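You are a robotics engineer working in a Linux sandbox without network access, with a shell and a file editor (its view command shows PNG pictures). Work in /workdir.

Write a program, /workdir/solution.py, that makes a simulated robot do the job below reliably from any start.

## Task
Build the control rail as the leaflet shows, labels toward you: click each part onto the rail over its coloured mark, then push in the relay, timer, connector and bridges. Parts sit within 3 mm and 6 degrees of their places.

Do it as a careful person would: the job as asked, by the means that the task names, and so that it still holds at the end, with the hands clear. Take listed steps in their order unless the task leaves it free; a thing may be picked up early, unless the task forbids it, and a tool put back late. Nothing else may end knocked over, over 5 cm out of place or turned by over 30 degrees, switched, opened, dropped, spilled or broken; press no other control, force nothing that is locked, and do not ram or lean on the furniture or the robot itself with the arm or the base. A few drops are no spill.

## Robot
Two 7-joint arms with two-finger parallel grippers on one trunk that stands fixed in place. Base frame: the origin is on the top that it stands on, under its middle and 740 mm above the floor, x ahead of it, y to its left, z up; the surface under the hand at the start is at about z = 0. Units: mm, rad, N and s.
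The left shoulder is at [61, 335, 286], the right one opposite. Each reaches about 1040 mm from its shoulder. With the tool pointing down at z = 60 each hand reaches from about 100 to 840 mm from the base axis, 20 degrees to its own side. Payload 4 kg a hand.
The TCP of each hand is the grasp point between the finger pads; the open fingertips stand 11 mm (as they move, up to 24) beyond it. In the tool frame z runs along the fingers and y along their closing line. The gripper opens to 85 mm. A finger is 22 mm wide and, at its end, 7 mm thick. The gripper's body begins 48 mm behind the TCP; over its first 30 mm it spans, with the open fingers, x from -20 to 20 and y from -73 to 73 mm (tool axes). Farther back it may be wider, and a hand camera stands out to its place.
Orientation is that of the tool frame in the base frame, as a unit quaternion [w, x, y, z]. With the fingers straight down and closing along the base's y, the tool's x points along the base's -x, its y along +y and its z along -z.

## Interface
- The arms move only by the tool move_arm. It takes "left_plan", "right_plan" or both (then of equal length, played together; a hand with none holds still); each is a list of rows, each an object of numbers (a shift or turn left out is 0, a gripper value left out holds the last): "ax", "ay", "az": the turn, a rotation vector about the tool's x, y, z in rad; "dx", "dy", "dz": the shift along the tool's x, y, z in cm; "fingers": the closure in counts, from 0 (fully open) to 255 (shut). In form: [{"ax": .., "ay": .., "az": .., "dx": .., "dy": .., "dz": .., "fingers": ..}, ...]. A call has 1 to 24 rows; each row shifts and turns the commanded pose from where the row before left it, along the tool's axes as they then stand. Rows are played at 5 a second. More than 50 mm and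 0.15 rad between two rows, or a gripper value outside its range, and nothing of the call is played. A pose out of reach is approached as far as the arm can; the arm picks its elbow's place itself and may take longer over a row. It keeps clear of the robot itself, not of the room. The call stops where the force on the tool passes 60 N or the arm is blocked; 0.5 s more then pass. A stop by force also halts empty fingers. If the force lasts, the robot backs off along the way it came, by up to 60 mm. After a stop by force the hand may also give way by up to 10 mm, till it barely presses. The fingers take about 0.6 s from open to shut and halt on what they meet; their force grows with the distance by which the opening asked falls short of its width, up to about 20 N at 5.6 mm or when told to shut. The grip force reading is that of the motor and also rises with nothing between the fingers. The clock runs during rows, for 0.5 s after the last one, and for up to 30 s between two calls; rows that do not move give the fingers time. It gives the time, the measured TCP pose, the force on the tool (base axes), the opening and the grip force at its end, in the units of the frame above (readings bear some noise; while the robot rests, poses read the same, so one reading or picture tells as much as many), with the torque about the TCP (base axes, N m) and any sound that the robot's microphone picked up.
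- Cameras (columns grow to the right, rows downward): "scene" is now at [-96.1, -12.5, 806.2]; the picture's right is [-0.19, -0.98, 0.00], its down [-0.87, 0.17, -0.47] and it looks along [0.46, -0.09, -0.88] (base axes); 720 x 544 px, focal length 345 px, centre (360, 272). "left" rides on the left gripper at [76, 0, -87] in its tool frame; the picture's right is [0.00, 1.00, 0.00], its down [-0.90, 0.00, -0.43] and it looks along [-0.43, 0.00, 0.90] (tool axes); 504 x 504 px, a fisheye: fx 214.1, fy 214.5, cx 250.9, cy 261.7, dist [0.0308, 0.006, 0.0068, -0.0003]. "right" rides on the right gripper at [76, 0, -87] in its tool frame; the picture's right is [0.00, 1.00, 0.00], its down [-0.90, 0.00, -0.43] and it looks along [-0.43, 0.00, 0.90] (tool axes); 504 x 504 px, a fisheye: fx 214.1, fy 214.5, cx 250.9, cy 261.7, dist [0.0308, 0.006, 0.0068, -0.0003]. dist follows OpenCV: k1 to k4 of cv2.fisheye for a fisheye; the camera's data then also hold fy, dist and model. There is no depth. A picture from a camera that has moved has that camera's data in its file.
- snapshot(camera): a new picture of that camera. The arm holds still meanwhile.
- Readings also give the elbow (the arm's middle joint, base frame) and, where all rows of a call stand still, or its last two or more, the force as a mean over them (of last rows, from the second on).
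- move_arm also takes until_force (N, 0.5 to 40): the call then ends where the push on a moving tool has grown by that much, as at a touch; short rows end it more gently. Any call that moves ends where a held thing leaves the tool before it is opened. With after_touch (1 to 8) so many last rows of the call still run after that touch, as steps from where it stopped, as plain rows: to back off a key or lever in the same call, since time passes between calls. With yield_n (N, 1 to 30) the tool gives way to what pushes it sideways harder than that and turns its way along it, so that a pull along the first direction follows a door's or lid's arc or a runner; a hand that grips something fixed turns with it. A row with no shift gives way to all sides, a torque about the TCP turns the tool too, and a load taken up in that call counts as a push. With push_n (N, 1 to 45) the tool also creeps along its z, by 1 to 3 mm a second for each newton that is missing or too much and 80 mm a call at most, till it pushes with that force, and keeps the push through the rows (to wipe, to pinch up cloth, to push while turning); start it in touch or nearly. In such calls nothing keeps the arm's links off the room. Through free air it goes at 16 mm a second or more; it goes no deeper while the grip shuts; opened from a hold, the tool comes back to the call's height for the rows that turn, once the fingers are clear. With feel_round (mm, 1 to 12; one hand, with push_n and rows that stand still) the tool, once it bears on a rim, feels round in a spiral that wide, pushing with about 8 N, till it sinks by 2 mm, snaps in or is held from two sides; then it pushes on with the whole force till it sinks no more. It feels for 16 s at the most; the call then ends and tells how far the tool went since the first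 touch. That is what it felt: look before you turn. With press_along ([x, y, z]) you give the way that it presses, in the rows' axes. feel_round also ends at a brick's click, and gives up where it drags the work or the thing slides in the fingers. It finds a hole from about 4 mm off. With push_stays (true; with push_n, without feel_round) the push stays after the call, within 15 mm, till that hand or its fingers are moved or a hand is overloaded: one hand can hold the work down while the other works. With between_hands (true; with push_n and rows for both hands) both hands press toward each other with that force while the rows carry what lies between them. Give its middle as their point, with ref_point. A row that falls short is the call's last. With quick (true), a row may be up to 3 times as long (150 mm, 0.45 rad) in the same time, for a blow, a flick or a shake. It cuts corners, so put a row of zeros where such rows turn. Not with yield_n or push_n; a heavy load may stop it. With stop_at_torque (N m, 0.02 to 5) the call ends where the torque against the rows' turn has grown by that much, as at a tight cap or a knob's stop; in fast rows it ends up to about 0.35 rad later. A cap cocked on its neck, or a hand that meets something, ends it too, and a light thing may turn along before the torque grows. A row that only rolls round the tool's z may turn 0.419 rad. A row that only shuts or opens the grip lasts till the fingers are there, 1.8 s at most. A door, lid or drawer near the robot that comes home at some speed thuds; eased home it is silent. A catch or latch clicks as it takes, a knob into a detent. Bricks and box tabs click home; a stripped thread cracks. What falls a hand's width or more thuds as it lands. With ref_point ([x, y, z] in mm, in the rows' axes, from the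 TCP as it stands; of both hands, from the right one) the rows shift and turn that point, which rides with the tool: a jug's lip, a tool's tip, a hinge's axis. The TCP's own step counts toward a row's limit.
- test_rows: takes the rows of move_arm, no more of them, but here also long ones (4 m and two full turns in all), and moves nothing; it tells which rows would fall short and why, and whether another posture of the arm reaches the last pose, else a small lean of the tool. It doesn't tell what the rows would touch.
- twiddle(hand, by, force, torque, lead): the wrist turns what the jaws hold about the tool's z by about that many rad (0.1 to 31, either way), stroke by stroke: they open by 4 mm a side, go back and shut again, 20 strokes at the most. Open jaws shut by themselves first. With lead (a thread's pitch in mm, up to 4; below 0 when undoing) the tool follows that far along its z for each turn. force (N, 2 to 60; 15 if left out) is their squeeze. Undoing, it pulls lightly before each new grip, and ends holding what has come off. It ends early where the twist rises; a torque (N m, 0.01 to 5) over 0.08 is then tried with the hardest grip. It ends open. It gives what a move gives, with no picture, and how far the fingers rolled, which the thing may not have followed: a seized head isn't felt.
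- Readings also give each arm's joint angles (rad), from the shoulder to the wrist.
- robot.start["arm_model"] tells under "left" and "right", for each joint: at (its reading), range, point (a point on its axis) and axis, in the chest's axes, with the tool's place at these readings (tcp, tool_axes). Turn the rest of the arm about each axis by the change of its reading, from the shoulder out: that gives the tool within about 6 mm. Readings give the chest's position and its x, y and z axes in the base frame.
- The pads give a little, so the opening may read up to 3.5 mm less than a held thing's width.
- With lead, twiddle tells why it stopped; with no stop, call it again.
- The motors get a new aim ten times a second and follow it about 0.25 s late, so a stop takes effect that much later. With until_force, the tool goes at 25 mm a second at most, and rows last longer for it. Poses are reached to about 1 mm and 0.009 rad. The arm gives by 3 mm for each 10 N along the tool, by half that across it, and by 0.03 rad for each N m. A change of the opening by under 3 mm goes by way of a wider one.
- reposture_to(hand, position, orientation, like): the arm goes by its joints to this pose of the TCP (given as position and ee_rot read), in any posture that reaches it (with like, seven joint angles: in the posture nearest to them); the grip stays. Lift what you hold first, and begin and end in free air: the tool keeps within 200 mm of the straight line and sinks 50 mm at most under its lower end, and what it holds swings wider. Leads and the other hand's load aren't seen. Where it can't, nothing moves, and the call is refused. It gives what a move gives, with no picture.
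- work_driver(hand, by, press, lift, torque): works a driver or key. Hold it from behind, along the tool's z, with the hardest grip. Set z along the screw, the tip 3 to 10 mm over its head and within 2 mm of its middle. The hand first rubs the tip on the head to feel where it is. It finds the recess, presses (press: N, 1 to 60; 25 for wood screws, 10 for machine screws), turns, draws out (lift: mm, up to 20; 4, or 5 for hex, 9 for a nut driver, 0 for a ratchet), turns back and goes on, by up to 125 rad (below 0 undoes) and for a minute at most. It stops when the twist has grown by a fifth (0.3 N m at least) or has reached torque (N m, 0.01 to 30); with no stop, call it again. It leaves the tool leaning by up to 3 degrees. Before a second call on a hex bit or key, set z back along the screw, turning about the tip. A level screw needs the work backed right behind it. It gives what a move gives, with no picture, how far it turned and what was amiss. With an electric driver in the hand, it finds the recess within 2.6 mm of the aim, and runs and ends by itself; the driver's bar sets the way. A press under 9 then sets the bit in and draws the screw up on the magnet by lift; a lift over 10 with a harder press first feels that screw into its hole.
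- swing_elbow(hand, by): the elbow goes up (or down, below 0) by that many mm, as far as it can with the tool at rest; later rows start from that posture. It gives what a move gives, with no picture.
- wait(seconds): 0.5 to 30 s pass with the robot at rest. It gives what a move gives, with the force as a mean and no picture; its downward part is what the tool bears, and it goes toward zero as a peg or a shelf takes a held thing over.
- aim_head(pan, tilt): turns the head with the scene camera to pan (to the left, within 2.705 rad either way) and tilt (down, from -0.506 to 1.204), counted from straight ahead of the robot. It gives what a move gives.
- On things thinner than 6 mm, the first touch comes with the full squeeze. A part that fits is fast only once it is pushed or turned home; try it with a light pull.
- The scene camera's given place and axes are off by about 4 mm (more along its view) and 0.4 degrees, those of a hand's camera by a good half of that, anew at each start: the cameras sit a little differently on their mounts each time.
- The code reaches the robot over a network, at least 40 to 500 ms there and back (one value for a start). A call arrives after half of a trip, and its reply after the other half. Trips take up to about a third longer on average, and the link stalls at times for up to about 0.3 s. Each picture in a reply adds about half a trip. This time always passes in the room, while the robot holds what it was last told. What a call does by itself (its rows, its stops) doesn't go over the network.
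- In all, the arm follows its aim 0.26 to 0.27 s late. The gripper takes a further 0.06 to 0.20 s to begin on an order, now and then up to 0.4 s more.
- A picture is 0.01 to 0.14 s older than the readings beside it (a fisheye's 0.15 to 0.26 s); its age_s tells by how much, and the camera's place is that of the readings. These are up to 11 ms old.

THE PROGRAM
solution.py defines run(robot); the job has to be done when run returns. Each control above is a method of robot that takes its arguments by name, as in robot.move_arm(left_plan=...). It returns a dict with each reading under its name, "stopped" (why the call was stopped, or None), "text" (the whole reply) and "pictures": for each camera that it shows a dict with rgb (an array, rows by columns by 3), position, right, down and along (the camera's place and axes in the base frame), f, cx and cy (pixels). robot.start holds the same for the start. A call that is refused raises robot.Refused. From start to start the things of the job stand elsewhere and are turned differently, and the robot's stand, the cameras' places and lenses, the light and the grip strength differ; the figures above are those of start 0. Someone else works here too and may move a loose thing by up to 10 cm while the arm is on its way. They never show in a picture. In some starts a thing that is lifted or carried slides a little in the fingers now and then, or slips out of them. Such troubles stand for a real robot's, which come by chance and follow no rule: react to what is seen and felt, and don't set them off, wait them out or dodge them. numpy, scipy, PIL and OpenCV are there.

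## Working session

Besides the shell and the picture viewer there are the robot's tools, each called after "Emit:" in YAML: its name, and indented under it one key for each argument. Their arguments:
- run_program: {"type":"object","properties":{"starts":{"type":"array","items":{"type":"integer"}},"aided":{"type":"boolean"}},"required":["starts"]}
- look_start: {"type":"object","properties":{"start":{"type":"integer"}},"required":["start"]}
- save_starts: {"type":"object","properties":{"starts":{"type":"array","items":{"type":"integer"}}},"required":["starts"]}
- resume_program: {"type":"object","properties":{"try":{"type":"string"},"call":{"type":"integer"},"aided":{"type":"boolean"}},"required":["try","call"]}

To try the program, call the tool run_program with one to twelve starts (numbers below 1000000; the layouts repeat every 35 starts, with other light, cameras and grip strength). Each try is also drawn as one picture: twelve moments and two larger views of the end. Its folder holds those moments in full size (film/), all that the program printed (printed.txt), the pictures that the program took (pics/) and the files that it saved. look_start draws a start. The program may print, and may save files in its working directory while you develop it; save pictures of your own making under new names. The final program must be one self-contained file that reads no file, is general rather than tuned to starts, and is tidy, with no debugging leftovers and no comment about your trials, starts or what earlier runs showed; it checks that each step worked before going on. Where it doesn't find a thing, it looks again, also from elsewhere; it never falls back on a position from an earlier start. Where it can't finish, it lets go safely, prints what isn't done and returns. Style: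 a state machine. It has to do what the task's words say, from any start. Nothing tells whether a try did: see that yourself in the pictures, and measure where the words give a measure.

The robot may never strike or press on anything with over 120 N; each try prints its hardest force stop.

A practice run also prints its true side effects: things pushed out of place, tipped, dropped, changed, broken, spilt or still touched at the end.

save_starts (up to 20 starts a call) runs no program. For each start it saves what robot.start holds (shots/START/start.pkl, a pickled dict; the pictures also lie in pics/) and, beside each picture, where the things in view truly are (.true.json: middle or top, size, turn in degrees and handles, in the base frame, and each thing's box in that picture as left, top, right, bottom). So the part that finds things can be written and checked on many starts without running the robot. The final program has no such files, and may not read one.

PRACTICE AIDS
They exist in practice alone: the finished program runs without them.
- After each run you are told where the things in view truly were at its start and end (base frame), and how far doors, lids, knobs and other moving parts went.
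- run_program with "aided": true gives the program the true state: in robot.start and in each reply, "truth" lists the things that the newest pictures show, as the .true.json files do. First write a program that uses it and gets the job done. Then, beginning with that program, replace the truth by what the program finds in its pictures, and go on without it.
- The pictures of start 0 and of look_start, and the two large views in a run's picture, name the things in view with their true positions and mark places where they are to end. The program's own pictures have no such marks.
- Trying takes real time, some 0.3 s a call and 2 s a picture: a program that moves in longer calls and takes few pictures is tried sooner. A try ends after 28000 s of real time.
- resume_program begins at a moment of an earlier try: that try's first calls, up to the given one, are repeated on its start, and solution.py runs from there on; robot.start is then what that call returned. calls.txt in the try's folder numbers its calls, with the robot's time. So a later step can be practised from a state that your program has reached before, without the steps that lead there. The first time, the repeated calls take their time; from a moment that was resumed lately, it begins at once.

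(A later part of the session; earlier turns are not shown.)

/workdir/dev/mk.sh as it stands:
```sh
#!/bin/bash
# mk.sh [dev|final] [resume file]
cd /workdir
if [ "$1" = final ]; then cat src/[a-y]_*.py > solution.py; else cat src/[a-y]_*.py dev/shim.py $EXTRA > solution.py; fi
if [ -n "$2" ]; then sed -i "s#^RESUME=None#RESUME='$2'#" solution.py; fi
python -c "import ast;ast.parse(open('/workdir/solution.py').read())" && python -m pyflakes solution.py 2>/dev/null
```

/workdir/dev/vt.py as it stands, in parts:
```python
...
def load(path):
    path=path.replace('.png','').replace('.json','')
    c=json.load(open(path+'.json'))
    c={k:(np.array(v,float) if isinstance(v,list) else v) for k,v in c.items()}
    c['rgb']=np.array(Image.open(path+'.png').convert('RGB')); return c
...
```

```bash
cd /workdir && cat src/i_plan.py src/j_look.py
```

```text
# ------------------------------------------------------------------------------------- planning

STEEPEST = 62.    # the most that the tool may lean at the table
TURN_COST = 8.    # the cost of each quarter turn that is left for another pick
FACES = [np.eye(3), rot('y', 90), rot('y', -90), rot('x', 90), rot('x', -90), rot('x', 180)]
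Grip = namedtuple('Grip', 'tool width span opening cost')   # tool is in the part's frame; span is the width, if askew
Reach = namedtuple('Reach', 'tool hover joints cost')       # joints is the posture at hover, clear above tool
Pick = namedtuple('Pick', 'part arm grip reach purpose more cost')    # more is the number of picks still to follow


def hover_over(T, hand):
    """The pose on the way out from T at which the hand is high enough to travel."""
    return pose(way_out(T) * max(CRUISE - hand.bottom(T), 25) / way_out(T)[2]) @ T


def clearances(tools, hand, obstacles, enough=6.):
    """For each of some similar tool poses, the hand's least distance from the table and the obstacles."""
    found = [np.zeros(0)]
    for i in range(0, len(tools), 64):
        points = hand.centres @ tools[i:i + 64, :3, :3].transpose(0, 2, 1) + tools[i:i + 64, None, :3, 3]
        least = np.minimum(points[..., 2] - hand.radii, enough)
        middles = points.mean(0)
        spread = length(points - middles).max(0) + hand.radii
        for obstacle in obstacles:
            near = obstacle.distance(middles) - spread < enough
            if near.any():
                least[:, near] = np.minimum(least[:, near], obstacle.distance(points[:, near]) - hand.radii[near])
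        found.append(least.min(1))
    return np.concatenate(found)


def grips_on(kind, hold, R, offsets, depths):
    """Tool poses in a part's frame that grip a hold with the tool turned by R; the width gripped; their costs."""
    middle, width = hold.mean(0), round(abs(R[:, 1]) @ (hold[1] - hold[0]))
    ticks = [[middle[k]] if abs(R[k, 1]) > .5 else spaced(*hold[:, k], 1.) for k in range(3)]
    face = (np.stack(np.meshgrid(*ticks), -1).reshape(-1, 3) - middle) @ R
    offsets, tips = np.array(offsets, float), face[:, 2].min() - .5 + np.array(depths)
    across, along = 1. * (abs(face[:, 0] - offsets[:, None]) < PAD_WIDTH / 2), 1. * (face[:, 2] < tips[:, None])
    area = across @ along.T + 1e-6
    lever = (across * face[:, 0]) @ along.T / area - (kind.shape.middle - middle) @ R[:, 0]
    i, j = np.nonzero(area > 45)
    tools = np.tile(pose(R=R), (len(i), 1, 1))
    tools[:, :3, 3] = middle + np.c_[offsets[i], np.zeros(len(i)), tips[j] - tip_reach(width)] @ R.T
    return tools, width, 70 / area[i, j] + abs(lever[i, j]) / 15


def resting(kind, R):
    """The pose of a part that is turned by R and stands on the table at the origin."""
    return pose(-R @ kind.shape.middle * (1, 1, 0) - UP * (kind.shape.corners @ R[2]).min(), R)


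def squared(R, k):
    """The turn R, with that one of its axes which is nearest to the frame's axis k laid along it."""
    axis = R[:, abs(R[k]).argmax()]
    return Rotation.align_vectors([np.eye(3)[k] * np.sign(axis[k])], [axis])[0].as_matrix() @ R


def squeezed(part):
    """A part in the tool frame, once the pads have centred and squared it."""
    return Part(part.kind, pose(part.middle * (1, 0, 1), squared(part.pose[:3, :3], 1)) @ pose(-part.shape.middle))


def settled(part):
    """A part as it comes to rest on the table."""
    return Part(part.kind, pose(part.middle * (1, 1, 0)) @ resting(part.kind, squared(part.pose[:3, :3], 2)))


def turns_needed(kind, R):
    """How many quarter turns a part is from standing upright or, for a bridge, from that or from lying flat."""
    turns = lean_of(R[:3, 2]) / 90
    return round(turns * (1 - abs(R[2, 1])) if kind in BRIDGES else turns, 1)


class Planner:
    """Chooses grips and postures that keep clear of everything."""

    def __init__(self, rig, bench):
        self.rig, self.bench = rig, bench
        self.failed = []    # arms with tool poses that did not work
        self.used = []      # spots on which a part was set down

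    def obstacles(self, place, but=None):
        bench = self.bench
        things = bench.fixed + bench.loose + bench.tall + MAST + [arm.column for arm in self.rig.arms]
        return [thing for thing in things if thing is not but and thing.distance(place[None])[0] < 300]

    def reach(self, arm, T, width, load, empty=False):
        """How an arm comes down to T; with its load or, if empty, to fetch it. None if it cannot."""
        laden = hand_balls(width, load)
        found = self.rig.best_posture(arm, T, hand_balls(width), 3.)
        hover = hover_over(T, hand_balls(85) if empty else laden)
        if not found or any(arm.follow(found[0], high) is None for high in (hover, hover_over(T, laden))):
            return None
        joints = arm.follow(found[0], hover)
        if arm.clearance(joints, hand_balls(85) if empty else laden, self.rig.fixtures(arm)) < 5:
            return None
        repeats = sum(length((T - U)[:3, 3]) < 40 and angle_of(inv(U) @ T) < 20
                      for other, U in self.failed if other is arm)
        room = gap_to(placed(T, laden.centres), laden.radii, [self.rig.other(arm).column], 70.)
        return Reach(T, hover, joints, .5 * found[1] + 2.5 * repeats + (70 - room) / 20)

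    def best_grip(self, part, tools, width, costs, skew=0):
        """The best of some grips that is free to be taken, or None. A skew turns the hand about the vertical."""
        obstacles = self.obstacles(part.middle)
        if not len(tools) or lean_of(-(part.pose @ tools[0])[:3, 2]) > STEEPEST:
            return None
        span = width
        if skew:
            tools = inv(part.pose) @ pose(part.middle, rot('z', skew)) @ pose(-part.middle) @ part.pose @ tools
            span = 2 * abs(local(tools[0], part.shape.corners)[:, 1]).max()
        order = np.argsort(costs)
        order = order[clearances(part.pose @ tools[order], hand_balls(span + 3), obstacles, 1.) >= .9]
        way = way_out(part.pose @ tools[0])
        path = np.array([pose(way * h) for h in (4, 8, 13, 19, 26, 35, 48, 65, 90)])
        best = None
        for i, opening in itertools.product(order[np.unique(np.geomspace(1, len(order), 24).astype(int)) - 1]
                                            if len(order) else (), (span + 15, span + 7)):
            if best is None or costs[i] + 4 / 6 < best.cost:
                T, hand = part.pose @ tools[i], hand_balls(opening)
                room = min(clearances(path @ T, hand, obstacles).min(), clearances(T[None], hand, obstacles)[0] * 5)
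                if room > 1.5 and (best is None or costs[i] + 4 / room < best.cost):
                    best = Grip(tools[i], width, span, min(opening, 85), costs[i] + 4 / room)
        return best

    def mounting(self, arm, load, width, goal):
        """How an arm brings the part in its hand to its place, or None."""
        obstacles, found = self.obstacles(goal[:3, 3]), []
        for twin in load.kind.twins:
            T = goal @ twin @ inv(load.pose)
            room = min(clearances(T[None], hand_balls(width + more), obstacles)[0] for more in (0, 6))
            reach = room > -.3 and lean_of(-T[:3, 2]) < 20 and self.reach(arm, T, width, load)
            found += [reach._replace(cost=reach.cost + 1 / np.clip(room, .3, 3))] if reach else []
        return min(found, key=lambda reach: reach.cost, default=None)

    def fetchers(self, kind, goal):
        """The arms that should pick a part up: those that reach its place or, for a bridge, their partners."""
        tools = [goal @ facing_down(UP * 60, yaw) for yaw in (0, 180)]
        able = [arm for arm in self.rig.arms if any(self.rig.best_posture(arm, T, hand_balls(40)) for T in tools)]
        return [self.rig.other(arm) for arm in able] if kind in BRIDGES else able

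    def free_spots(self, arm, fetchers, but):
        """The roomiest places on the bare table that an arm and one of the fetchers reach."""
        bench = self.bench
        spots = bench.cells[4:-4:3, 18:-18:3].reshape(-1, 3) * (1, 1, 0)
        easy = {arm: abs(length((spots - arm.shoulder)[:, :2]) - 485) < 175 for arm in self.rig.arms}
        spots = spots[easy[arm] & np.any([easy[other] for other in fetchers or [arm]], 0) & (spots[:, 0] > 100)]
        things = [thing for thing in bench.fixed + bench.loose + bench.leads if thing is not but]
        room = np.min([thing.shape.hull.distance(local(thing.pose, spots + UP * 10)) for thing in things]
                      + [thing.distance(spots + UP * z) - 60 for thing in bench.tall + MAST for z in (10, 70)]
                      + [other.column.distance(spots) - 90 for other in self.rig.arms], 0)
        worth = np.minimum(room, 65) - .04 * length(spots - bench.board.middle)
        for place in self.used + [T[:3, 3] for _, T in self.failed]:
            worth -= 25 * (length((spots - place)[:, :2]) < 50)
        chosen = []
        for _ in range(8):
            chosen.append(spots[worth.argmax()])
            worth[length(spots - chosen[-1]) < 70] = -1e9
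        return chosen

    def set_downs(self, arm, load, width, goal, but=None):
        """Ways to set the part in an arm's hand down on the table: the most upright first, the best at each spot."""
        kind, hands = load.kind, [hand_balls(width + 12), hand_balls(width, load)]
        spots = self.free_spots(arm, self.fetchers(kind, goal), but)
        for R in sorted(FACES, key=lambda R: (turns_needed(kind, R), abs(R[2]) @ kind.shape.size)):
            T = resting(kind, R) @ inv(load.pose)
            lift = max(0., 1 - clearances(T[None], hand_balls(width), [])[0])
            for rank, spot in enumerate(spots) if lean_of(-T[:3, 2]) < STEEPEST + 3 and lift < 3 else ():
                obstacles, found = self.obstacles(spot, but), []
                for yaw in range(0, 360, 45):
                    U = pose(spot + UP * lift, rot('z', yaw)) @ T
                    path = np.array([raised(U, h) for h in (6, 30, 60)])
                    if all(clearances(path, hand, obstacles).min() > 5.5 for hand in hands):
                        found += filter(None, [self.reach(arm, U, width, load)])
                for reach in sorted(found, key=lambda reach: reach.cost)[:2]:
                    yield reach._replace(cost=reach.cost + .2 * rank + TURN_COST * turns_needed(kind, R))

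    def leads_on(self, part, goal):
        """Whether a part, were it to lie so, could be picked up in a way that takes it nearer to its place."""
        turns = turns_needed(part.kind, part.pose[:3, :3])
        self.bench.loose.append(part)
        picks = self.weigh(part, (self.picks_to_set_down if turns else self.picks_to_fit)(part, goal), 3)
        self.bench.loose.remove(part)
        return any(pick.more <= turns and pick.reach.cost < 2.5 for pick in picks)

    def setting_down(self, arm, load, width, goal):
        """How an arm sets the part in its hand down so that it is best picked up again; or None."""
        ways = sorted(itertools.islice(self.set_downs(arm, load, width, goal), 12), key=lambda reach: reach.cost)
        good = (way for way in ways if way.cost < ways[0].cost + TURN_COST / 2
                and self.leads_on(settled(Part(load.kind, way.tool @ load.pose)), goal))
        return next(itertools.chain(good, ways), None)

    def pressing(self, part):
        """An arm, and how it brings its shut fingers onto the top of a fitted part; or None."""
        obstacles, top = self.obstacles(part.middle), part.kind.holds[0][1, 2] + tip_reach(0)
        for x, y, yaw in itertools.product((0, 3, -3, 6, -6, 10), (0, 8), (0, 180)):
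            T = part.pose @ facing_down((x, y, top), yaw)
            if clearances(raised(T, 3)[None], hand_balls(0), obstacles)[0] > 2:
                ways = [(arm, self.reach(arm, T, 0, None)) for arm in self.rig.arms]
                if any(reach for _, reach in ways):
                    return min([way for way in ways if way[1]], key=lambda way: way[1].cost)
        return None

    def meeting(self, giver, load, width):
        """Where an arm offers a bridge, held by its ends, to the other one: the Reach of each, or None."""
        taker, found = self.rig.other(giver), []
        for x, z in itertools.product((330, 280, 380, 230), (165, 220)):
            T = facing_down((x, 0, z), math.copysign(90, taker.shoulder[1]), 45)
            T = T if (T @ load.pose)[2, 2] > 0 else T @ pose(R=rot('z', 180))
            offer = self.rig.best_posture(giver, T, hand_balls(width, load), 20.)
            for yaw in (0, 180) if offer else ():
                U = T @ load.pose @ facing_down((0, 0, load.kind.holds[0][1, 2] - 7 + tip_reach(9)), yaw)
                hover = U @ pose((0, 0, -75))
                take = self.rig.best_posture(taker, hover, hand_balls(85), 20.)
                if take and taker.follow(take[0], U) is not None:
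                    repeats = sum(length((V - T)[:3, 3]) < 30 or length((V - U)[:3, 3]) < 30 for _, V in self.failed)
                    found.append((Reach(T, T, offer[0], .3 * offer[1] + repeats + z / 200),
                                  Reach(U, hover, take[0], .3 * take[1])))
        return min(found, key=lambda pair: pair[0].cost + pair[1].cost, default=None)

    def picks_to_mount(self, part, goal):
        """Picks after which the part can go straight to its place."""
        obstacles = self.obstacles(goal[:3, 3], part)
        for yaw in (0, 180):
            tools, width, costs = grips_on(part.kind, part.kind.holds[0], rot('z', yaw) @ rot('y', 180), range(-9, 10),
                                           (7, 9, 11, 12, 13, 16, 20, 24))
            for twin in part.kind.twins:
                room = np.minimum(*(clearances(goal @ twin @ tools, hand_balls(width + more), obstacles, 3.)
                                    for more in (0, 6)))
                keep = room > 1
                grip = self.best_grip(part, tools[keep], width, costs[keep] + 3 / room[keep] - .5)
                for arm in self.rig.arms if grip else ():
                    yield arm, grip, 'carry', lambda load: self.mounting(arm, load, width, goal)

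    def picks_to_hand_over(self, part, goal):
        """Picks of a lying bridge by its ends that leave its top free."""
        for yaw, pitch in itertools.product((90, 270), (90, -90)):
            R = rot('z', yaw) @ rot('y', pitch)
            tools, width, costs = grips_on(part.kind, part.kind.holds[0], R, [-12 * R[2, 0]], (7, 8))
            grip = self.best_grip(part, tools, width, costs + 1)
            for arm in self.fetchers(part.kind, goal) if grip else ():
                yield arm, grip, 'hand_over', lambda load: (self.meeting(arm, load, width) or [None])[0]

    def picks_to_fit(self, part, goal):
        yield from self.picks_to_mount(part, goal)
        if part.kind in BRIDGES:
            yield from self.picks_to_hand_over(part, goal)

    def picks_to_set_down(self, part, goal, skews=(0,)):
        """Picks after which the part can be set down in the open, turned toward upright."""
        kind, options = part.kind, []
        closings = [*rot('z', [0, 90, 180, 270]), *rot('x', [90, -90])]
        for hold, closing, pitch in itertools.product(kind.holds, closings, range(0, 360, 15)):
            turn = closing @ rot('y', pitch)
            leans = [lean_of(-R @ turn[:, 2]) for R in [part.pose[:3, :3]] + FACES]
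            faces = [(turns_needed(kind, FACES[i]), lean, i) for i, lean in enumerate(leans[1:]) if lean <= STEEPEST]
            across_pins = kind in BRIDGES and hold is kind.holds[1]
            if leans[0] <= STEEPEST and faces and not (across_pins and (pitch % 90 or not round(turn[2, 1]))):
                turns, lean, i = min(faces)
                tools, width, costs = grips_on(kind, hold, turn, range(-12, 13, 3), np.arange(6, 28, 1.5))
                lift = np.maximum(0, 1.5 - clearances(resting(kind, FACES[i]) @ tools, hand_balls(width), []))
                costs += TURN_COST * turns + (leans[0] / 55) ** 2 + (lean / 55) ** 2 + lift / 2
                costs += 2 * across_pins
                if (lift < 3).any():
                    options.append((costs[lift < 3].min(), tools[lift < 3], width, costs[lift < 3], turns))
        for (_, tools, width, costs, turns), skew in itertools.product(sorted(options, key=lambda o: o[0]), skews):
            grip = self.best_grip(part, tools, width, costs + 3 - TURN_COST * turns + abs(skew) / 15, skew)
            for arm in self.rig.arms if grip else ():
                yield arm, grip, 'set_down', lambda load: next(self.set_downs(arm, load, width, goal, part), None)

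    def weigh(self, part, options, enough=8):
        """The first few options that an arm can carry out, with their whole costs."""
        picks = []
        for arm, grip, purpose, onward in options:
            load = Part(part.kind, inv(grip.tool))
            reach = self.reach(arm, part.pose @ grip.tool, grip.width, load, empty=True)
            then = reach and onward(load)
            if then:
                more = 1 + turns_needed(part.kind, (then.tool @ load.pose)[:3, :3]) if purpose == 'set_down' else 0
                picks.append(Pick(part, arm, grip, reach, purpose, more, grip.cost + reach.cost + then.cost))
            if len(picks) >= enough:
                break
        return picks

    def pick(self, parts, goal, aside=False):
        """The best way to pick up one of the parts for the goal or, with aside, to take it out of the way; or None."""
        picks = [pick for part in parts if not aside for pick in self.weigh(part, self.picks_to_fit(part, goal))]
        for part in parts:
            if min([pick.cost for pick in picks], default=99) > 6.5:
                picks += self.weigh(part, self.picks_to_set_down(part, goal), 6)
        for part in parts:
            if min([pick.cost for pick in picks], default=99) > 13:
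                picks += self.weigh(part, self.picks_to_set_down(part, goal, (12, -12, 24, -24)), 4)
        return min(picks, key=lambda pick: pick.cost, default=None)


# -------------------------------------------------------------------------------------- looking

class Lookout:
    """Takes the hands' cameras to where they are needed, and measures with them."""

    def __init__(self, rig, bench):
        self.rig, self.bench = rig, bench
        self.field = None    # a view with open fingers, to tell what a camera would see

    def look(self, arm):
        return self.bench.balance(self.rig.look(arm))

    def visit(self, arm, T):
        """The view from a tool pose, or None if the arm cannot get there."""
        try:
            if arm.gap < 80:
                self.rig.grip(arm, 85)
            self.rig.travel(arm, T)
            self.rig.rest(arm)
        except Setback:
            return None
        return self.look(arm)

    def calibrate(self, arm, twist):
        """Finds how an arm's camera sits, by looking at the board from three sides. Gives the views, or none."""
        board, views = self.bench.board, []
        side = heading(board.middle - arm.shoulder) + twist
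        for turn in (90, 180, 270)[::1 if arm.joints[6] * arm.signs[6] > 0 else -1]:
            poses = [facing_down(board.pose[:3, 3] + UP * 112, side + turn + more) @ pose((-back, 0, 0))
                     for more in (0, 25, -25, 50, -50) for back in (45, 10, -40)]
            tries = (self.visit(arm, T) for T in poses if self.rig.best_posture(arm, T, hand_balls(85), 20))
            views += itertools.islice(filter(None, itertools.islice(tries, 3)), 1)
        guesses = [T for T in map(find_board, views) if T is not None]
        if len(views) < 2 or not guesses:
            return []
        guess = pose(np.mean(guesses, 0)[:3, 3], Rotation.from_matrix(np.array(guesses)[:, :3, :3]).mean().as_matrix())
        mount, T, support = max((calibrate(views, start) for start in (guess, board.pose)), key=lambda found: found[2])
        if support < .68:
            return []
        arm.mount, board.pose, self.field = mount, T, views[0]
        for view in views:
            view.pose = view.given @ mount
        return views

    def viewpoints(self, cells, height, wanted, shift):
        """Arms with tool poses from which each of the cells is seen often enough."""
        rig, field = self.rig, self.field
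        camera = inv(field.tool) @ field.given
        blockers = rig.room[1:] + MAST + [arm.column for arm in rig.arms]
        lo, hi = cells.min(0) - 70 + shift, cells.max(0) + 100
        options = []
        for eye in grid(np.arange(lo[0], hi[0], 80), np.arange(lo[1], hi[1], 80), height - CAMERA[2]).reshape(-1, 3):
            near = np.flatnonzero(length(cells - eye) < 1.4 * eye[2])
            for body in blockers:
                near = near[~body.hides(eye, cells[near])]
            for arm, turn in itertools.product(rig.arms, (90, 180, 270)):
                T = facing_down(eye, heading(eye - arm.shoulder) + turn) @ pose(-CAMERA)
                if len(near) and 200 < length((T[:3, 3] - arm.shoulder)[:2]) < 680:
                    covered = near[sample(field.free, field.project(cells[near], T @ camera)) > 0]
                    worth = (1 if turn == 180 else .85) * (.7 if eye[1] * np.sign(arm.shoulder[1]) < -30 else 1)
                    options.append((arm, T, covered, worth * (1.3 - .3 * length(cells[covered] - eye) / eye[2])))
        chosen, lacking = [], np.full(len(cells), wanted)
        while options:
            gains = [worth @ lacking[covered] for _, _, covered, worth in options]
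            if max(gains) < 3:
                break
            arm, T, covered, _ = options.pop(int(np.argmax(gains)))
            if rig.best_posture(arm, T, hand_balls(85), 25):
                lacking[covered] = np.maximum(lacking[covered] - 1, 0)
                chosen.append((arm, T))
                options = [option for option in options if length((option[1] @ camera - T @ camera)[:3, 3]) > 50]
        return chosen

    def scan(self, place, radius, height, wanted=2, shift=0.):
        """Views of the table within a radius of a place."""
        cells = self.bench.cells[3::7, 3::7] if radius > 100 else self.bench.cells[::3, ::3]
        cells = cells[(length((cells - place)[..., :2]) < radius) & (cells[..., 0] > -95)]
        for body in self.rig.room + MAST + [arm.column for arm in self.rig.arms]:
            cells = cells[body.distance(cells) > 5]
        views, plan = [], self.viewpoints(cells, height, wanted, shift) if len(cells) else []
        for arm in self.rig.arms[::-1]:
            poses = [T for other, T in plan if other is arm]
            while poses:
                ways = [abs(self.rig.best_posture(arm, T, hand_balls(85))[0] - arm.joints).max() for T in poses]
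                views.append(self.visit(arm, poses.pop(int(np.argmin(ways)))))
        return list(filter(None, views))

    def find_load(self, arm, view):
        """The held part in the tool frame as a view shows it, which is only across the line of sight."""
        part, (x, y, z) = arm.held, arm.tool[:3, :3].T
        across = unit(np.cross(y, part.middle - view.eye))
        freedom = np.array([[*across, 0, 0, 0], [*y, 0, 0, 0], [0, 0, 0, *y]])
        turns = Rotation.from_rotvec(np.outer(np.radians(np.arange(-36, 37, 3)), y)).as_matrix() @ part.pose[:3, :3]
        (slid, _), = sweep_shape(part.shape, part.kind.paint, turns, part.middle, lattice(12, 1.)[:, :2] @ (x, z),
                                 [Patch(view, part.middle, 70)])
        finds = [fit(part.shape, T, [view], self.bench.fitted, freedom, (3, 2), .3) for T in (part.pose, slid)]
        T, support = finds[finds[1][1] > finds[0][1] + .08]
        seen = Part(part.kind, inv(arm.tool) @ T)
        seen.support = support
        return seen
```

```bash
cd /workdir && cat runs/022_start44/pics/998_right.json; ls runs/022_start44/pics | sort -n | tail -4; grep "FIT" runs/022_start44/log.txt; grep -A3 "PRESS \(relay\|timer\|conn\)" runs/022_start44/log.txt | cut -c1-150
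```

```text
{"position": [456.2, -101.4, 236.8], "right": [0.0068, -0.7112, -0.703], "down": [-0.9001, -0.3105, 0.3055], "along": [-0.4356, 0.6307, -0.6422], "f": 214.1, "cx": 250.9, "cy": 261.7, "fy": 214.5, "dist": [0.0308, 0.006, 0.0068, -0.0003], "model": "fisheye", "age_s": 0.234}1145_left.json
1145_left.png
1167_left.json
1167_left.png
   FIT power supply tool 0.0 seen 0.0 true [0.  0.2 0.3]
   FIT breaker tool 0.0 seen 0.0 true [-0.   0.9  0.1]
   FIT black socket tool 0.0 seen -0.4 true [1.  0.1 0.4]
   FIT teal socket tool 0.0 seen -0.5 true [0.9 0.  0.4]
   FIT grey terminal tool -0.0 seen 0.0 true [0.7 0.2 0.4]
   FIT grey terminal tool -0.0 seen -0.0 true [0.4 0.1 0.4]
   FIT grey terminal tool -0.0 seen -0.0 true [0.1 0.6 0.4]
   FIT grey terminal tool -0.0 seen -0.0 true [-0.2  0.6  0.4]
   FIT blue terminal tool -0.0 seen -0.0 true [-0.6  0.9  0.4]
   FIT blue terminal tool -0.0 seen -0.0 true [-0.   0.9  0.4]
   FIT green terminal tool -0.0 seen -0.0 true [0.5 0.1 0.4]
   FIT green terminal tool -0.0 seen -0.0 true [1.3 0.5 0.4]
   FIT end stop tool -0.0 seen -0.0 true [ 0.4 -0.   0.5]
   FIT relay tool 0.0 seen 0.0 None
   FIT timer tool 0.0 seen -0.0 None
   FIT connector tool 0.0 seen -0.0 None
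   FIT red bridge tool 0.0 seen 0.0 true [ 0.9 -0.8 -0.8]
   FIT red bridge tool 0.0 seen -0.0 true [-0.1 -0.8 -0.8]
   FIT blue bridge tool 0.0 seen -0.0 true [ 0.2 -0.2 -0.8]
   PRESS relay right True snap 1 pops 0 [ 0.3  0.2 -0.4]
release relay cpu 134
   836 1507s move r 1x[0.0 0.0 0.0] f151  [309.2 -40.1  68.6] F [0.2 0.2 0.4] g 34.9 0.1 
   837 1509s move r 4x[0.1 -0.0 -22.0]  [310.  -41.8  89.8] F [ 0.6 -0.6  0.8] g 34.9 0.0 
--
   PRESS timer left True snap 1 pops 0 [-1.4  0.8 -0.2]
release timer cpu 136
   875 1572s move l 1x[0.0 0.0 0.0] f150  [309.7 -61.5  85.6] F [ 0.1 -0.4  0.8] g 34.8 0.0 
   876 1573s move l 4x[0.1 -0.0 -22.0]  [309.8 -62.2 106.6] F [ 0.4 -0.2  0.1] g 34.8 0.0 
--
   PRESS connector right True snap 1 pops 0 [1.2 0.1 0.9]
release connector cpu 139
   910 1627s move r 1x[0.0 0.0 0.0] f207  [292.6  13.5 101.2] F [-0.1  0.3  0.4] g 16.1 0.1 
   911 1629s move r 4x[0.1 0.0 -22.0]  [293.1  12.5 123.9] F [-0.8  0.1  0. ] g 16.1 0.0 
```

```bash
cd /workdir && cat > dev/endsheet.py <<'E'
"""endsheet.py RUNPREFIX : last hand picture of each try, cropped round the rail"""
import sys,glob,json,os,cv2,numpy as np
ims=[]
for r in sorted(glob.glob('/workdir/runs/%s_*'%sys.argv[1])):
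    f=max((p for p in glob.glob(r+'/pics/*.png') if 'scene' not in p),key=lambda p:int(os.path.basename(p).split('_')[0]))
    c=json.load(open(f[:-4]+'.json')); im=cv2.imread(f)
    E=np.array(c['position']); A=np.array([c['right'],c['down'],c['along']])
    # tool z is about straight down: the tcp lies 76 mm ahead of the camera
    fwd=A[2].copy(); fwd[2]=0; fwd/=np.linalg.norm(fwd); tcp=E+76*fwd
    P=np.array([tcp[0],tcp[1]+70,45.])
    z=P-E; D=np.linalg.norm(z); z/=D; x=np.array([0,-1.,0]); x-=z*(x@z); x/=np.linalg.norm(x); y=np.cross(z,x)
    W,H=520,250; k=280/W
    u,v=np.meshgrid((np.arange(W)-W/2)*k,(np.arange(H)-H/2)*k)
    R=(P+u[...,None]*x+v[...,None]*y-E)@A.T
    rr=np.hypot(R[...,0],R[...,1]); a=np.arctan2(rr,R[...,2]); d=c['dist']; a2=a*a
    s=a*(1+a2*(d[0]+a2*(d[1]+a2*(d[2]+a2*d[3]))))/rr
    o=cv2.remap(im,(R[...,0]*s*c['f']+c['cx']).astype('f4'),(R[...,1]*s*c['fy']+c['cy']).astype('f4'),cv2.INTER_CUBIC)
    o=(255*np.clip(o/255*1.4,0,1)**.8).astype('u1'); cv2.putText(o,os.path.basename(r),(3,14),0,.5,(0,255,255),1,cv2.LINE_AA); ims.append(o)
while len(ims)%3: ims.append(ims[0]*0)
cv2.imwrite('/workdir/v/end.png',np.vstack([np.hstack(ims[i:i+3]) for i in range(0,len(ims),3)]))
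E
python dev/endsheet.py 022
```

```text
(no output)
```

View /workdir/v/end.png

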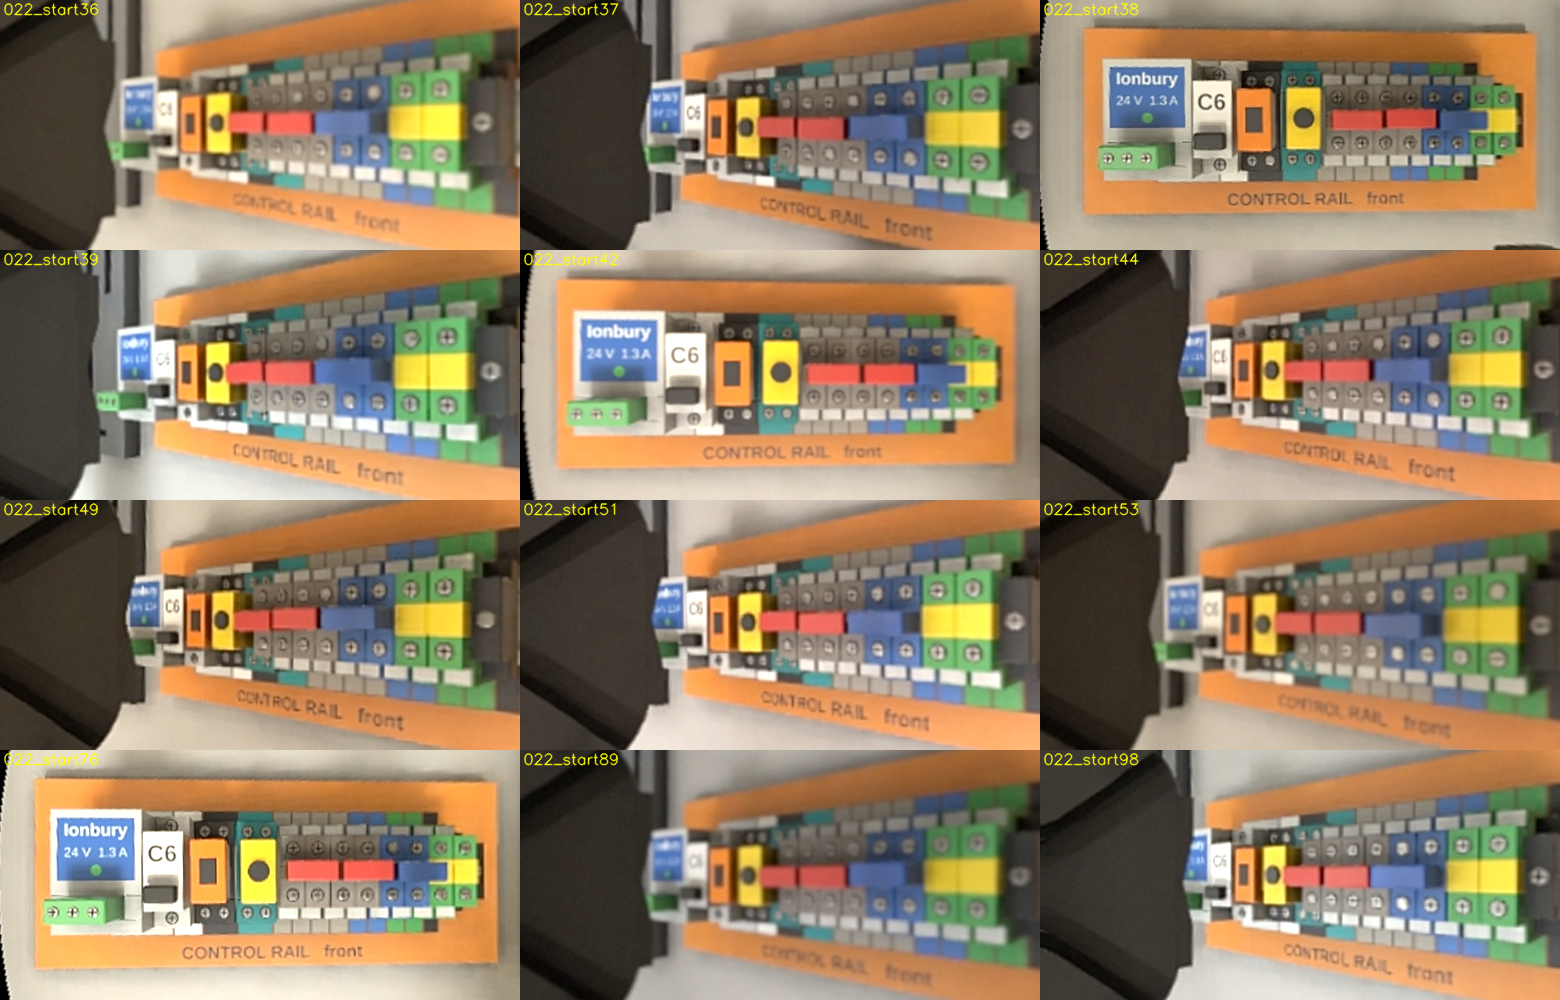

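```bash
cd /workdir && for r in 38 39 51 53; do echo == $r; grep -B14 -A2 "SETBACK the fingers closed" runs/022_start$r/log.txt | cut -c1-190; done
```

```text
== 38
plan red bridge cpu 92
approach red bridge cpu 96
   689 1200s repo l   [446.1 303.7 204.8] F [ 0.8 -0.6 -0.5] g 85.3 0.1 
   690 1204s repo l   [311.  588.  290.7] F [-0.1 -1.6  1.1] g 85.3 0.1 
   691 1208s repo r   [ 517.  -103.   274.6] F [-0.2  0.2 -0.5] g 85.1 0.1 
   692 1213s repo r   [240.  388.3 112.1] F [-0.1 -0.6  0.5] g 85.1 0.0 
   693 1214s move r 1x[0.0 0.0 0.0]  [240.4 388.2 112.6] F [-0.2 -0.3 -0.7] g 85.1 0.0 
   view 106 right
grasp red bridge cpu 97
   PICK [242. 394.   4.] up 90 right set_down tip [ 0.   0.4 12.9] w 23 38 lean 15 cost 5.4 seen 0.60 148
   695 1218s move r 3x[-17.7 -0.1 70.0] f141 {'until_force': 8} [240.5 388.2  39.9] F [-0.4 -0.2 -0.2] g 38.4 0.1 
   696 1220s move r 3x[-1.3 -0.1 8.8] {'until_force': 6} [240.4 390.4  31.2] F [-0.2 -0.3 -0.3] g 38.4 0.2 
   697 1221s move r 1x[-1.9 0.5 2.8]  [239.9 389.1  27.8] F [-0.7 -0.6 -0.3] g 38.4 0.1 
   698 1222s move r 1x[0.0 0.0 0.0] f255  [239.9 389.2  27.8] F [-0.7  0.3  0.2] g 0.0 17.1 
SETBACK the fingers closed to 0 mm on the red bridge
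recover red bridge cpu 97
   699 1223s move r 1x[0.0 0.0 0.0] f219  [239.9 389.2  27.8] F [-0.2 -0.2  0.4] g 12.1 0.1 
== 39
   FIT connector tool 0.0 seen 0.0 None
plan red bridge cpu 112
approach red bridge cpu 113
   790 1330s repo l   [558.4 492.1 109.5] F [ 0.4  0.  -0.4] g 85.0 0.2 
   791 1331s move l 1x[0.0 0.0 0.0]  [557.5 491.8 110.2] F [0.2 0.5 0.6] g 85.0 0.0 
   view 109 left
grasp red bridge cpu 113
   PICK [565. 491.   4.] up 90 left hand_over tip [-0.  -2.5  7. ] w 23 38 lean 0 cost 4.2 seen 0.64 143
   793 1335s move l 3x[0.9 0.5 71.9] f141 {'until_force': 8} [558.4 492.7  38. ] F [ 0.2  0.9 -0.6] g 37.7 0.1 
   794 1336s move l 1x[-0.0 1.1 -0.2]  [558.7 491.9  38.3] F [-0.3  0.  -0.8] g 37.7 0.2 
   795 1337s move l 4x[-0.3 0.7 9.3] {'until_force': 6} [558.3 489.6  29.3] F [-0.8  0.  -0.2] g 37.7 0.0 
   796 1338s move l 1x[0.0 -1.6 3.3]  [557.8 492.3  25.3] F [ 0.9  0.7 -0.1] g 37.7 0.1 
   797 1339s move l 1x[0.4 0.8 -0.5]  [558.3 490.8  25.4] F [-0.6 -0.6  0.4] g 37.7 0.0 
   798 1340s move l 1x[0.0 0.0 0.0] f255  [558.2 490.9  25.4] F [ 0.4  0.1 -0.6] g 0.1 17.0 
SETBACK the fingers closed to 0 mm on the red bridge
recover red bridge cpu 113
   799 1341s move l 1x[0.0 0.0 0.0] f218  [558.2 490.9  25.4] F [0.2 0.2 0.5] g 12.0 0.0 
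== 51
   FIT connector tool 0.0 seen 0.0 None
plan red bridge cpu 70
approach red bridge cpu 72
   717 1115s repo r   [132.9 104.7 109.5] F [-0.4 -0.8 -0.4] g 85.5 0.2 
   718 1116s move r 1x[0.0 0.0 0.0]  [133.1 104.7 109.5] F [-0.4  0.2 -0.7] g 85.5 0.0 
   view 107 right
grasp red bridge cpu 72
   PICK [128. 109.   4.] up 90 right hand_over tip [-0.  -2.5  7. ] w 23 38 lean 0 cost 4.2 seen 0.66 122
   720 1119s move r 3x[-0.8 0.8 71.2] f141 {'until_force': 8} [133.7 104.7  39.8] F [-0.1  0.7 -0.4] g 38.2 0.1 
   721 1120s move r 1x[-0.2 0.4 1.1]  [134.8 105.6  37.8] F [ 0.1 -0.2 -0.4] g 38.2 0.1 
   722 1122s move r 3x[0.3 -0.8 8.8] {'until_force': 6} [133.6 104.3  28.3] F [-0.9  0.4 -0.3] g 38.2 0.2 
   723 1122s move r 1x[-0.1 0.9 2.3]  [134.8 105.6  25.5] F [-0.5 -0.2 -0.7] g 38.2 0.1 
   724 1123s move r 1x[0.2 -0.6 -0.3]  [134.7 105.6  25.9] F [-0.5  0.9 -0.3] g 38.2 0.1 
   725 1125s move r 1x[0.0 0.0 0.0] f255  [134.6 105.6  26. ] F [-1.  -0.3 -0.3] g 0.0 34.6 
SETBACK the fingers closed to 0 mm on the red bridge
recover red bridge cpu 72
   726 1126s move r 1x[0.0 0.0 0.0] f219  [134.6 105.6  25.9] F [ 0.  -1.1  0.5] g 12.1 0.0 
== 53
plan teal socket cpu 59
approach teal socket cpu 59
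   226 448s repo r   [ 277.9 -330.   302. ] F [1.3 0.4 0.1] g 85.1 0.1 
   227 451s repo l   [416.2 107.7 205.5] F [ 0.2  0.1 -0.6] g 84.9 0.0 
   228 454s repo l   [  83.8 -130.2  109.8] F [-0.3 -1.1  0.4] g 84.9 0.0 
   229 455s move l 1x[0.0 0.0 0.0]  [  84.4 -130.2  110. ] F [-0.7 -0.7  0.7] g 84.9 0.0 
   view 41 left
grasp teal socket cpu 60
   PICK [  88. -129.   14.] up 0 left carry tip [-3.  0.  4.] w 56 71 lean 0 cost 2.2 seen 0.67 478
   231 458s move l 2x[-0.3 0.1 59.2] f42 {'until_force': 8} [  84.7 -129.7   50.3] F [-0.2  0.5  0.7] g 70.6 0.2 
   232 460s move l 4x[0.0 -0.0 11.7] {'until_force': 6} [  83.9 -130.1   38.3] F [0.7 0.5 0.6] g 70.6 0.1 
   233 462s move l 4x[-0.9 0.0 11.4] {'until_force': 6} [  85.2 -129.5   27.8] F [ 0.3 -0.6  0.9] g 70.6 0.1 
   234 463s move l 1x[0.5 -0.2 3.9]  [  85.  -129.8   23.4] F [ 0.3 -0.4  0.4] g 70.6 0.1 
   235 464s move l 1x[0.0 0.0 0.0] f255  [  85.  -129.9   23.9] F [-0.1 -0.7  0.2] g 0.3 24.2 
SETBACK the fingers closed to 0 mm on the teal socket
recover teal socket cpu 60
   236 466s move l 1x[0.0 0.0 0.0] f218  [  84.9 -130.3   24.4] F [0.2 0.5 1.5] g 12.2 0.0 
```

```bash
cd /workdir && cat src/g_bench.py; dev/mk.sh final; wc solution.py; grep -n "truth\|pickle\|open(" solution.py
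```

```text
# ------------------------------------------------------------------- what is where on the table

SURE = .42    # the support from which a find counts
BOARD_FLOORS, TRAY_FLOORS = [(BOARD_TOP, 0), (RAIL_TOP, 0)], [(TRAY_FLOOR, TRAY_TOP), (TRAY_TOP, 0)]


def rests(kind, usual):
    """The turns in which a kind lies on a level floor: the usual ones, or the rare ones."""
    faces = [np.eye(3), rot('x', 180), rot('y', 90), rot('x', 90), rot('y', -90), rot('x', -90)]
    for i, R in enumerate(faces[:4] if kind.two_way else faces):
        flat = abs(R[2]) @ kind.shape.size < kind.shape.size.min() + 1
        if usual == (flat or i == 0 and kind not in BRIDGES):
            yaws = np.arange(0, 180 if kind.two_way and i < 2 else 360, 6 if kind.shape.radius > 28 else 10)
            yield rot('z', yaws) @ R, abs(R[2]) @ kind.shape.size / 2


def leanings(kind):
    """Turns in coarse steps all round."""
    tilts = [rot('y', a) @ rot('z', b) for a in (35, 65, 115, 145) for b in range(0, 180 if kind.two_way else 360, 45)]
    return np.concatenate([rot('z', np.arange(0, 360, 18)) @ R for R in tilts])


def best_views(views, place, blockers=(), count=3):
    """The views that show a place best, from different sides."""
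    probes = place + np.array([(0, 0, 5), (16, 16, 5), (-16, 16, 5), (16, -16, 5), (-16, -16, 5)])
    ranks = {}
    for view in views:
        rank = length(view.eye - place) + length((view.eye - place)[:2])
        hidden = (~view.shows(probes, blockers)).sum() if rank < 850 else 5
        if hidden < 3:
            ranks[view] = rank + 120 * hidden
    chosen = []
    for view in sorted(ranks, key=ranks.get):
        if all(length(view.eye - other.eye) > 25 for other in chosen):
            chosen.append(view)
    return chosen[:count]


def climb(kind, T, patches, level):
    """Tilts and shifts a part for as long as the evidence for it grows."""
    turns = Rotation.from_rotvec(np.radians(list(itertools.product((-1, 0, 1), repeat=3))))
    best = -1e9
    for size, step in ((16, 2.5), (7, 1.3)):
        tilts = Rotation.from_rotvec(size * turns.as_rotvec()).as_matrix()
        for _ in range(4):
            (better, evidence), = sweep_shape(kind.shape, kind.paint, tilts @ T[:3, :3], placed(T, kind.shape.middle),
                                              lattice(2 * step, step, 2 * step), patches, level)
            if evidence <= best:
                break
            T, best = better, evidence
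    return T


def right_way_up(kind, T, views):
    """The pose of a block that stands on one of its ends, going by the marks on its top where near views show them."""
    over = pose(kind.shape.middle, rot('x', 180)) @ pose(-kind.shape.middle)
    upright = T if T[2, 2] > 0 else T @ over
    x, y, z = kind.shape.size
    face = placed(upright, grid(spaced(2.5 - x / 2, x / 2 - 2.5, 1), spaced(2.5 - y / 2, y / 2 - 2.5, 1), z))
    mottles = []
    for view in views:
        sight = view.eye - face.mean((0, 1))
        if length(sight) ** 3 < 290 ** 2 * sight[2] and view.shows(face.reshape(-1, 3)).all():
            colours = sample(view.rgb, view.project(face)).astype(float)
            detail = colours - cv2.GaussianBlur(colours, (0, 0), 3, borderType=cv2.BORDER_REFLECT)
            mottles.append(length(detail.std((0, 1))) / length(colours.mean((0, 1))))
    return T if not mottles else upright if max(mottles) > .04 else upright @ over


class Bench:
    """The table with the board, the trays, the leaflet and the parts."""

    def __init__(self, table, board, trays, leaflet):
        self.table, self.board, self.trays, self.leaflet = table, board, trays, leaflet
        self.tall = room_bodies(table, leaflet)
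        self.loose, self.fitted = [], []
        self.leads, self.refuted = [], []    # finds that are not sure, and finds that a closer look did not bear out
        (x0, x1), (y0, y1) = table
        self.cells = grid(np.arange(x0 + 15, x1 - 15, 5.), np.arange(y0 + 15, y1 - 15, 5.), 15.)

    @property
    def fixed(self):
        return [self.board] + self.trays + self.fitted

    def round_about(self, place, but=None):
        return [thing for thing in self.fixed + self.loose if thing is not but and thing.distance(place[None])[0] < 130]

    def balance(self, view):
        """Tells a view the bare table's colour in it."""
        points = self.cells[::4, ::4].reshape(-1, 3) * (1, 1, 0)
        points = points[np.argsort(length(points - view.eye))[:900]]
        for body in [self.board, self.tall[1]] + self.trays:
            points = points[body.shape.hull.distance(local(body.pose, points)) > 12]
        points = points[view.shows(points, self.tall[1:])][:400]
        if len(points) > 15:
            view.white = np.log(np.median(sample(view.rgb, view.project(points)), 0) + 6.)
        return view

    def spots(self, views, least=.11):
        """Places with edges or colours that no known thing accounts for, the clearest first."""
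        cells = self.cells.reshape(-1, 3)
        total, weight = np.zeros(len(cells)), np.full(len(cells), .15)
        for view in views:
            if view.cells is None:
                near = np.flatnonzero(length(cells - view.eye) < min(480, 2 * view.eye[2]))
                view.cells = near[view.shows(cells[near], self.tall[1:])]
                strength, direction = ridges(view.rgb)
                strength = np.maximum(strength - .3, 0)
                maps = np.dstack([strength, strength * np.cos(2 * direction), strength * np.sin(2 * direction),
                                  np.isin(colour_names(view.rgb, view.white), range(2, DIM))]) * view.free[..., None]
                view.signs = sample(cv2.GaussianBlur(maps, (0, 0), 2), view.project(cells[view.cells]))
            signs = np.zeros((len(cells), 4), np.float32)
            signs[view.cells] = view.signs
            for thing in self.fixed + self.loose:
                covered = Thing(thing.shape.hull, thing.pose).hides(view.eye, cells[view.cells], 4)
                signs[view.cells[covered], :3 if thing in self.trays else 4] = 0
            signs = cv2.GaussianBlur(signs.reshape(len(self.cells), -1, 4), (0, 0), 2.2).reshape(-1, 4)[view.cells]
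            corners = np.maximum(signs[:, 0] - length(signs[:, 1:3]), 0)
            share = np.minimum(330 / length(cells[view.cells] - view.eye), 1.2) ** 4
            total[view.cells] += share * np.sqrt(corners + .15 * signs[:, 3] ** 2)
            weight[view.cells] += share
        level = cv2.GaussianBlur((total / weight).reshape(self.cells.shape[:2]), (0, 0), 1.8).ravel()
        known = set(self.loose)
        while level.max() > least:
            place = cells[level.argmax()]
            yield place
            level[length(cells - place) < 27] = 0
            for part in set(self.loose) - known:
                near = np.flatnonzero(level > least)
                level[near[part.distance(cells[near]) < 28]] = 0
            known = set(self.loose)

    def floors(self, place, span):
        """The heights on which a part near a place may stand, each with the height that hides it."""
        found, bare = [], True
        for thing in [self.board] + self.trays:
            outside = (abs(local(thing.pose, place) - thing.shape.middle) - thing.shape.size / 2)[:2].max()
            bare &= outside > -span
            if outside < 0:
                found += BOARD_FLOORS if thing is self.board else TRAY_FLOORS
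        if abs(local(self.board.pose, place)[1]) < 20 and (BOARD_TOP, 0) in found:
            tops = {round(part.corners[:, 2].max()) for part in self.fitted if length((part.middle - place)[:2]) < 25}
            found += [(height, 0) for height in tops | {SEAT}]
        return [(0., 0.)] * bool(bare) + found

    def appraise(self, kind, T, views, patches, level, freedom, others):
        """Fits a part to the views; gives it with the evidence for it, or None if it cannot be so."""
        T, support = fit(kind.shape, T, views, others, freedom, (4, 2.5))
        if kind in BLOCKS and abs(T[2, 2]) > .9:
            T = right_way_up(kind, T, views)
        part = Part(kind, T)
        skin = placed(T, kind.shape.skin)
        room = gap_to(skin, np.zeros(len(skin)), self.fixed, skin[:, 2].min())
        room = gap_to(skin, np.full(len(skin), -12.), MAST + self.tall, room)
        colour = colour_match(kind, T, views, others)
        if not -3 < room < 3 or support < .3 or colour < (-.2 if kind.colour in ('plain', 'dark') else .25):
            return None
        (_, score), = sweep_shape(kind.shape, kind.paint, T[None, :3, :3], part.middle, lattice(1, 1), patches, level)
        part.score, part.support = score * (.5 + support) * (1 if freedom is ON_PLANE else .9), support
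        return part

    def identify(self, place, views, kinds, thorough=False, but=None):
        """The part of one of these kinds that the views show best near a place, or None."""
        others = self.round_about(place, but)
        patches = [Patch(view, place + UP * 5, 70) for view in views]
        for patch, tray in itertools.product(patches, self.trays):
            if tray.distance(place[None])[0] < 50:
                patch.discount(tray)
        present = np.mean([patch.colour_areas() for patch in patches], 0) > 25
        guesses = []
        for kind in kinds:
            if present[COLOURS.index('blue' if kind is SUPPLY and not thorough else kind.colour)]:
                shifts = lattice(12 if but else 8 + .55 * kind.shape.radius, 2.3)
                lying = [*rests(kind, True), *(rests(kind, False) if thorough else ())]
                for (floor, level), (turns, height) in itertools.product(self.floors(place, 25), lying):
                    middle = (*place[:2], floor + height)
                    found = sweep_shape(kind.shape, kind.paint, turns, middle, shifts, patches, level, 2)
                    guesses += [(evidence, kind, T, level) for T, evidence in found]
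        guesses.sort(key=lambda guess: -guess[0])
        guesses = [guess for guess in guesses if guess[0] > max(10, .5 * guesses[0][0])]
        parts = [self.appraise(kind, T, views, patches, level, ON_PLANE, others) for _, kind, T, level in guesses[:6]]
        if thorough and guesses:
            _, kind, T, _ = guesses[0]
            middle = placed(T, kind.shape.middle)
            level = max(level for _, level in self.floors(middle, 0))
            starts = sweep_shape(kind.shape, kind.paint, leanings(kind), middle, lattice(8, 2.6, 8), patches, level, 5)
            for T in [T for T, _ in starts] + [T for _, other, T, _ in guesses[:3] if other is kind]:
                better = climb(kind, T, patches, level)
                parts.append(self.appraise(kind, better, views, patches, level, ANY_WAY, others))
        return max(filter(None, parts), key=lambda part: part.score, default=None)

    def confirm(self, part, views):
        """Tells whether the views show a loose part about where it was, and corrects its pose."""
        others = self.round_about(part.middle, part)
        patches = [Patch(view, part.middle, 70) for view in views]
        level = max(level for _, level in self.floors(part.middle, 0))
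        turns = rot('z', np.arange(-12, 13, 4)) @ part.pose[:3, :3]
        (near, _), = sweep_shape(part.shape, part.kind.paint, turns, part.middle, lattice(8, 1.3), patches, level)
        guesses = [part.pose, near] + [near @ pose(R=rot('z', 180))] * (not part.kind.two_way)
        finds = [self.appraise(part.kind, T, views, patches, level, ON_PLANE, others) for T in guesses]
        if not any(found and found.support > .52 for found in finds):
            finds.append(self.identify(part.middle, views, [part.kind], but=part))
        best = max(filter(None, finds), key=lambda found: found.score, default=None)
        if best is None or best.support < SURE - .04 or best.score < 20:
            return False
        part.pose, part.score, part.support = best.pose, best.score, best.support
        return True

    def follow_board(self, views, held=()):
        """Tells whether the views show the board, and corrects its pose."""
        reach = (8, 5, 2.5, 2)
        T, support = fit(BOARD, self.board.pose, views, [*self.fitted, *self.loose, *held], reach=reach)
        guesses = [find_board(view) for view in views if support < .5]
        finds = [fit(BOARD, guess, views, held, reach=reach) for guess in guesses if guess is not None]
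        T, support = max(finds + [(T, support)], key=lambda found: found[1])
        if support > .45:
            for part in self.fitted:
                part.pose = T @ inv(self.board.pose) @ part.pose
            self.board.pose = T
        return support > .45

    def review(self, views):
        """Brings what is known up to date with new views, where they show it."""
        seen = best_views(views, self.board.middle, self.tall[1:])
        if seen:
            self.follow_board(seen)
        for tray in self.trays:
            seen = best_views(views, tray.middle, self.tall[1:])
            T, support = fit(tray.shape, tray.pose, seen, self.loose, reach=(8, 5, 2.5))
            if len(seen) > 1 and support < .45:
                T, support = find_tray(tray.shape, tray.pose, seen, 110, 30)
            tray.pose = T if support > .45 else tray.pose
        for part in self.loose + self.leads:
            seen = best_views(views, part.middle, self.tall[1:])
            if len(seen) > 1 and (part in self.leads or not self.confirm(part, seen)):
                (self.leads if part in self.leads else self.loose).remove(part)

    def missing(self):
        """The kinds of the kit's parts that are not accounted for."""
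        return list(Counter(KIT) - Counter(part.kind for part in self.loose + self.fitted))

    def faint_spots(self, views):
        return self.spots(views, .06)

    def pockets(self, _):
        return [placed(tray.pose, (x, y, 15)) for tray in self.trays for x, y, _, _ in POCKETS[TRAYS.index(tray.shape)]]

    def tops(self, _):
        return [p for thing in [self.board] + self.trays for p in placed(thing.pose, grid(*(
            spaced(a, b, 36) for a, b in thing.shape.bounds.T[:2]), 15).reshape(-1, 3))]

    def find_parts(self, views, rounds):
        """Adds the missing parts that the views show. Each round names places, kinds and thoroughness."""
        for places, kinds, thorough in rounds:
            for place in places(views) if set(kinds) & set(self.missing()) else ():
                wanted = [kind for kind in self.missing() if kind in kinds]
                if not wanted:
                    break
                seen = best_views(views, place, self.tall[1:])
                if seen and all(part.distance(place[None])[0] > 6 for part in self.loose):
                    part = self.identify(place, seen, wanted, thorough=thorough)
                    if part and not thorough and (part.support < .52 or part.kind in BRIDGES and part.middle[2] > 6):
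                        part = self.identify(part.middle, best_views(views, part.middle, self.tall[1:]) or seen, wanted,
                                             thorough=part.kind in BRIDGES) or part
                    if part and self.doubts(part) < (3 if part.support > SURE + .08 else 2):
                        self.admit(part)

    def doubts(self, part):
        """How often the same find was not borne out."""
        return sum(other.kind is part.kind and length(other.middle - part.middle) < 6 for other in self.refuted)

    def refute(self, part):
        """Notes that a find was not borne out, and tells how often that was so."""
        self.refuted.append(Part(part.kind, part.pose))
        return self.doubts(part)

    def admit(self, part):
        """Takes up a find in place of weaker ones in the same space; a weak one is only a lead."""
        sure = bool(part.support > SURE and part.score > 25)
        skin = placed(part.pose, part.shape.skin)
        rivals = [other for other in self.loose + self.leads
                  if other.distance(skin).min() < -3 or length(other.middle - part.middle) < 8]
        if all((sure, part.score) > (other in self.loose, other.score) for other in rivals):
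            self.loose = [other for other in self.loose if other not in rivals] + [part] * sure
            self.leads = [other for other in self.leads if other not in rivals] + [part] * (not sure)
  2291  14989 119021 solution.py
```

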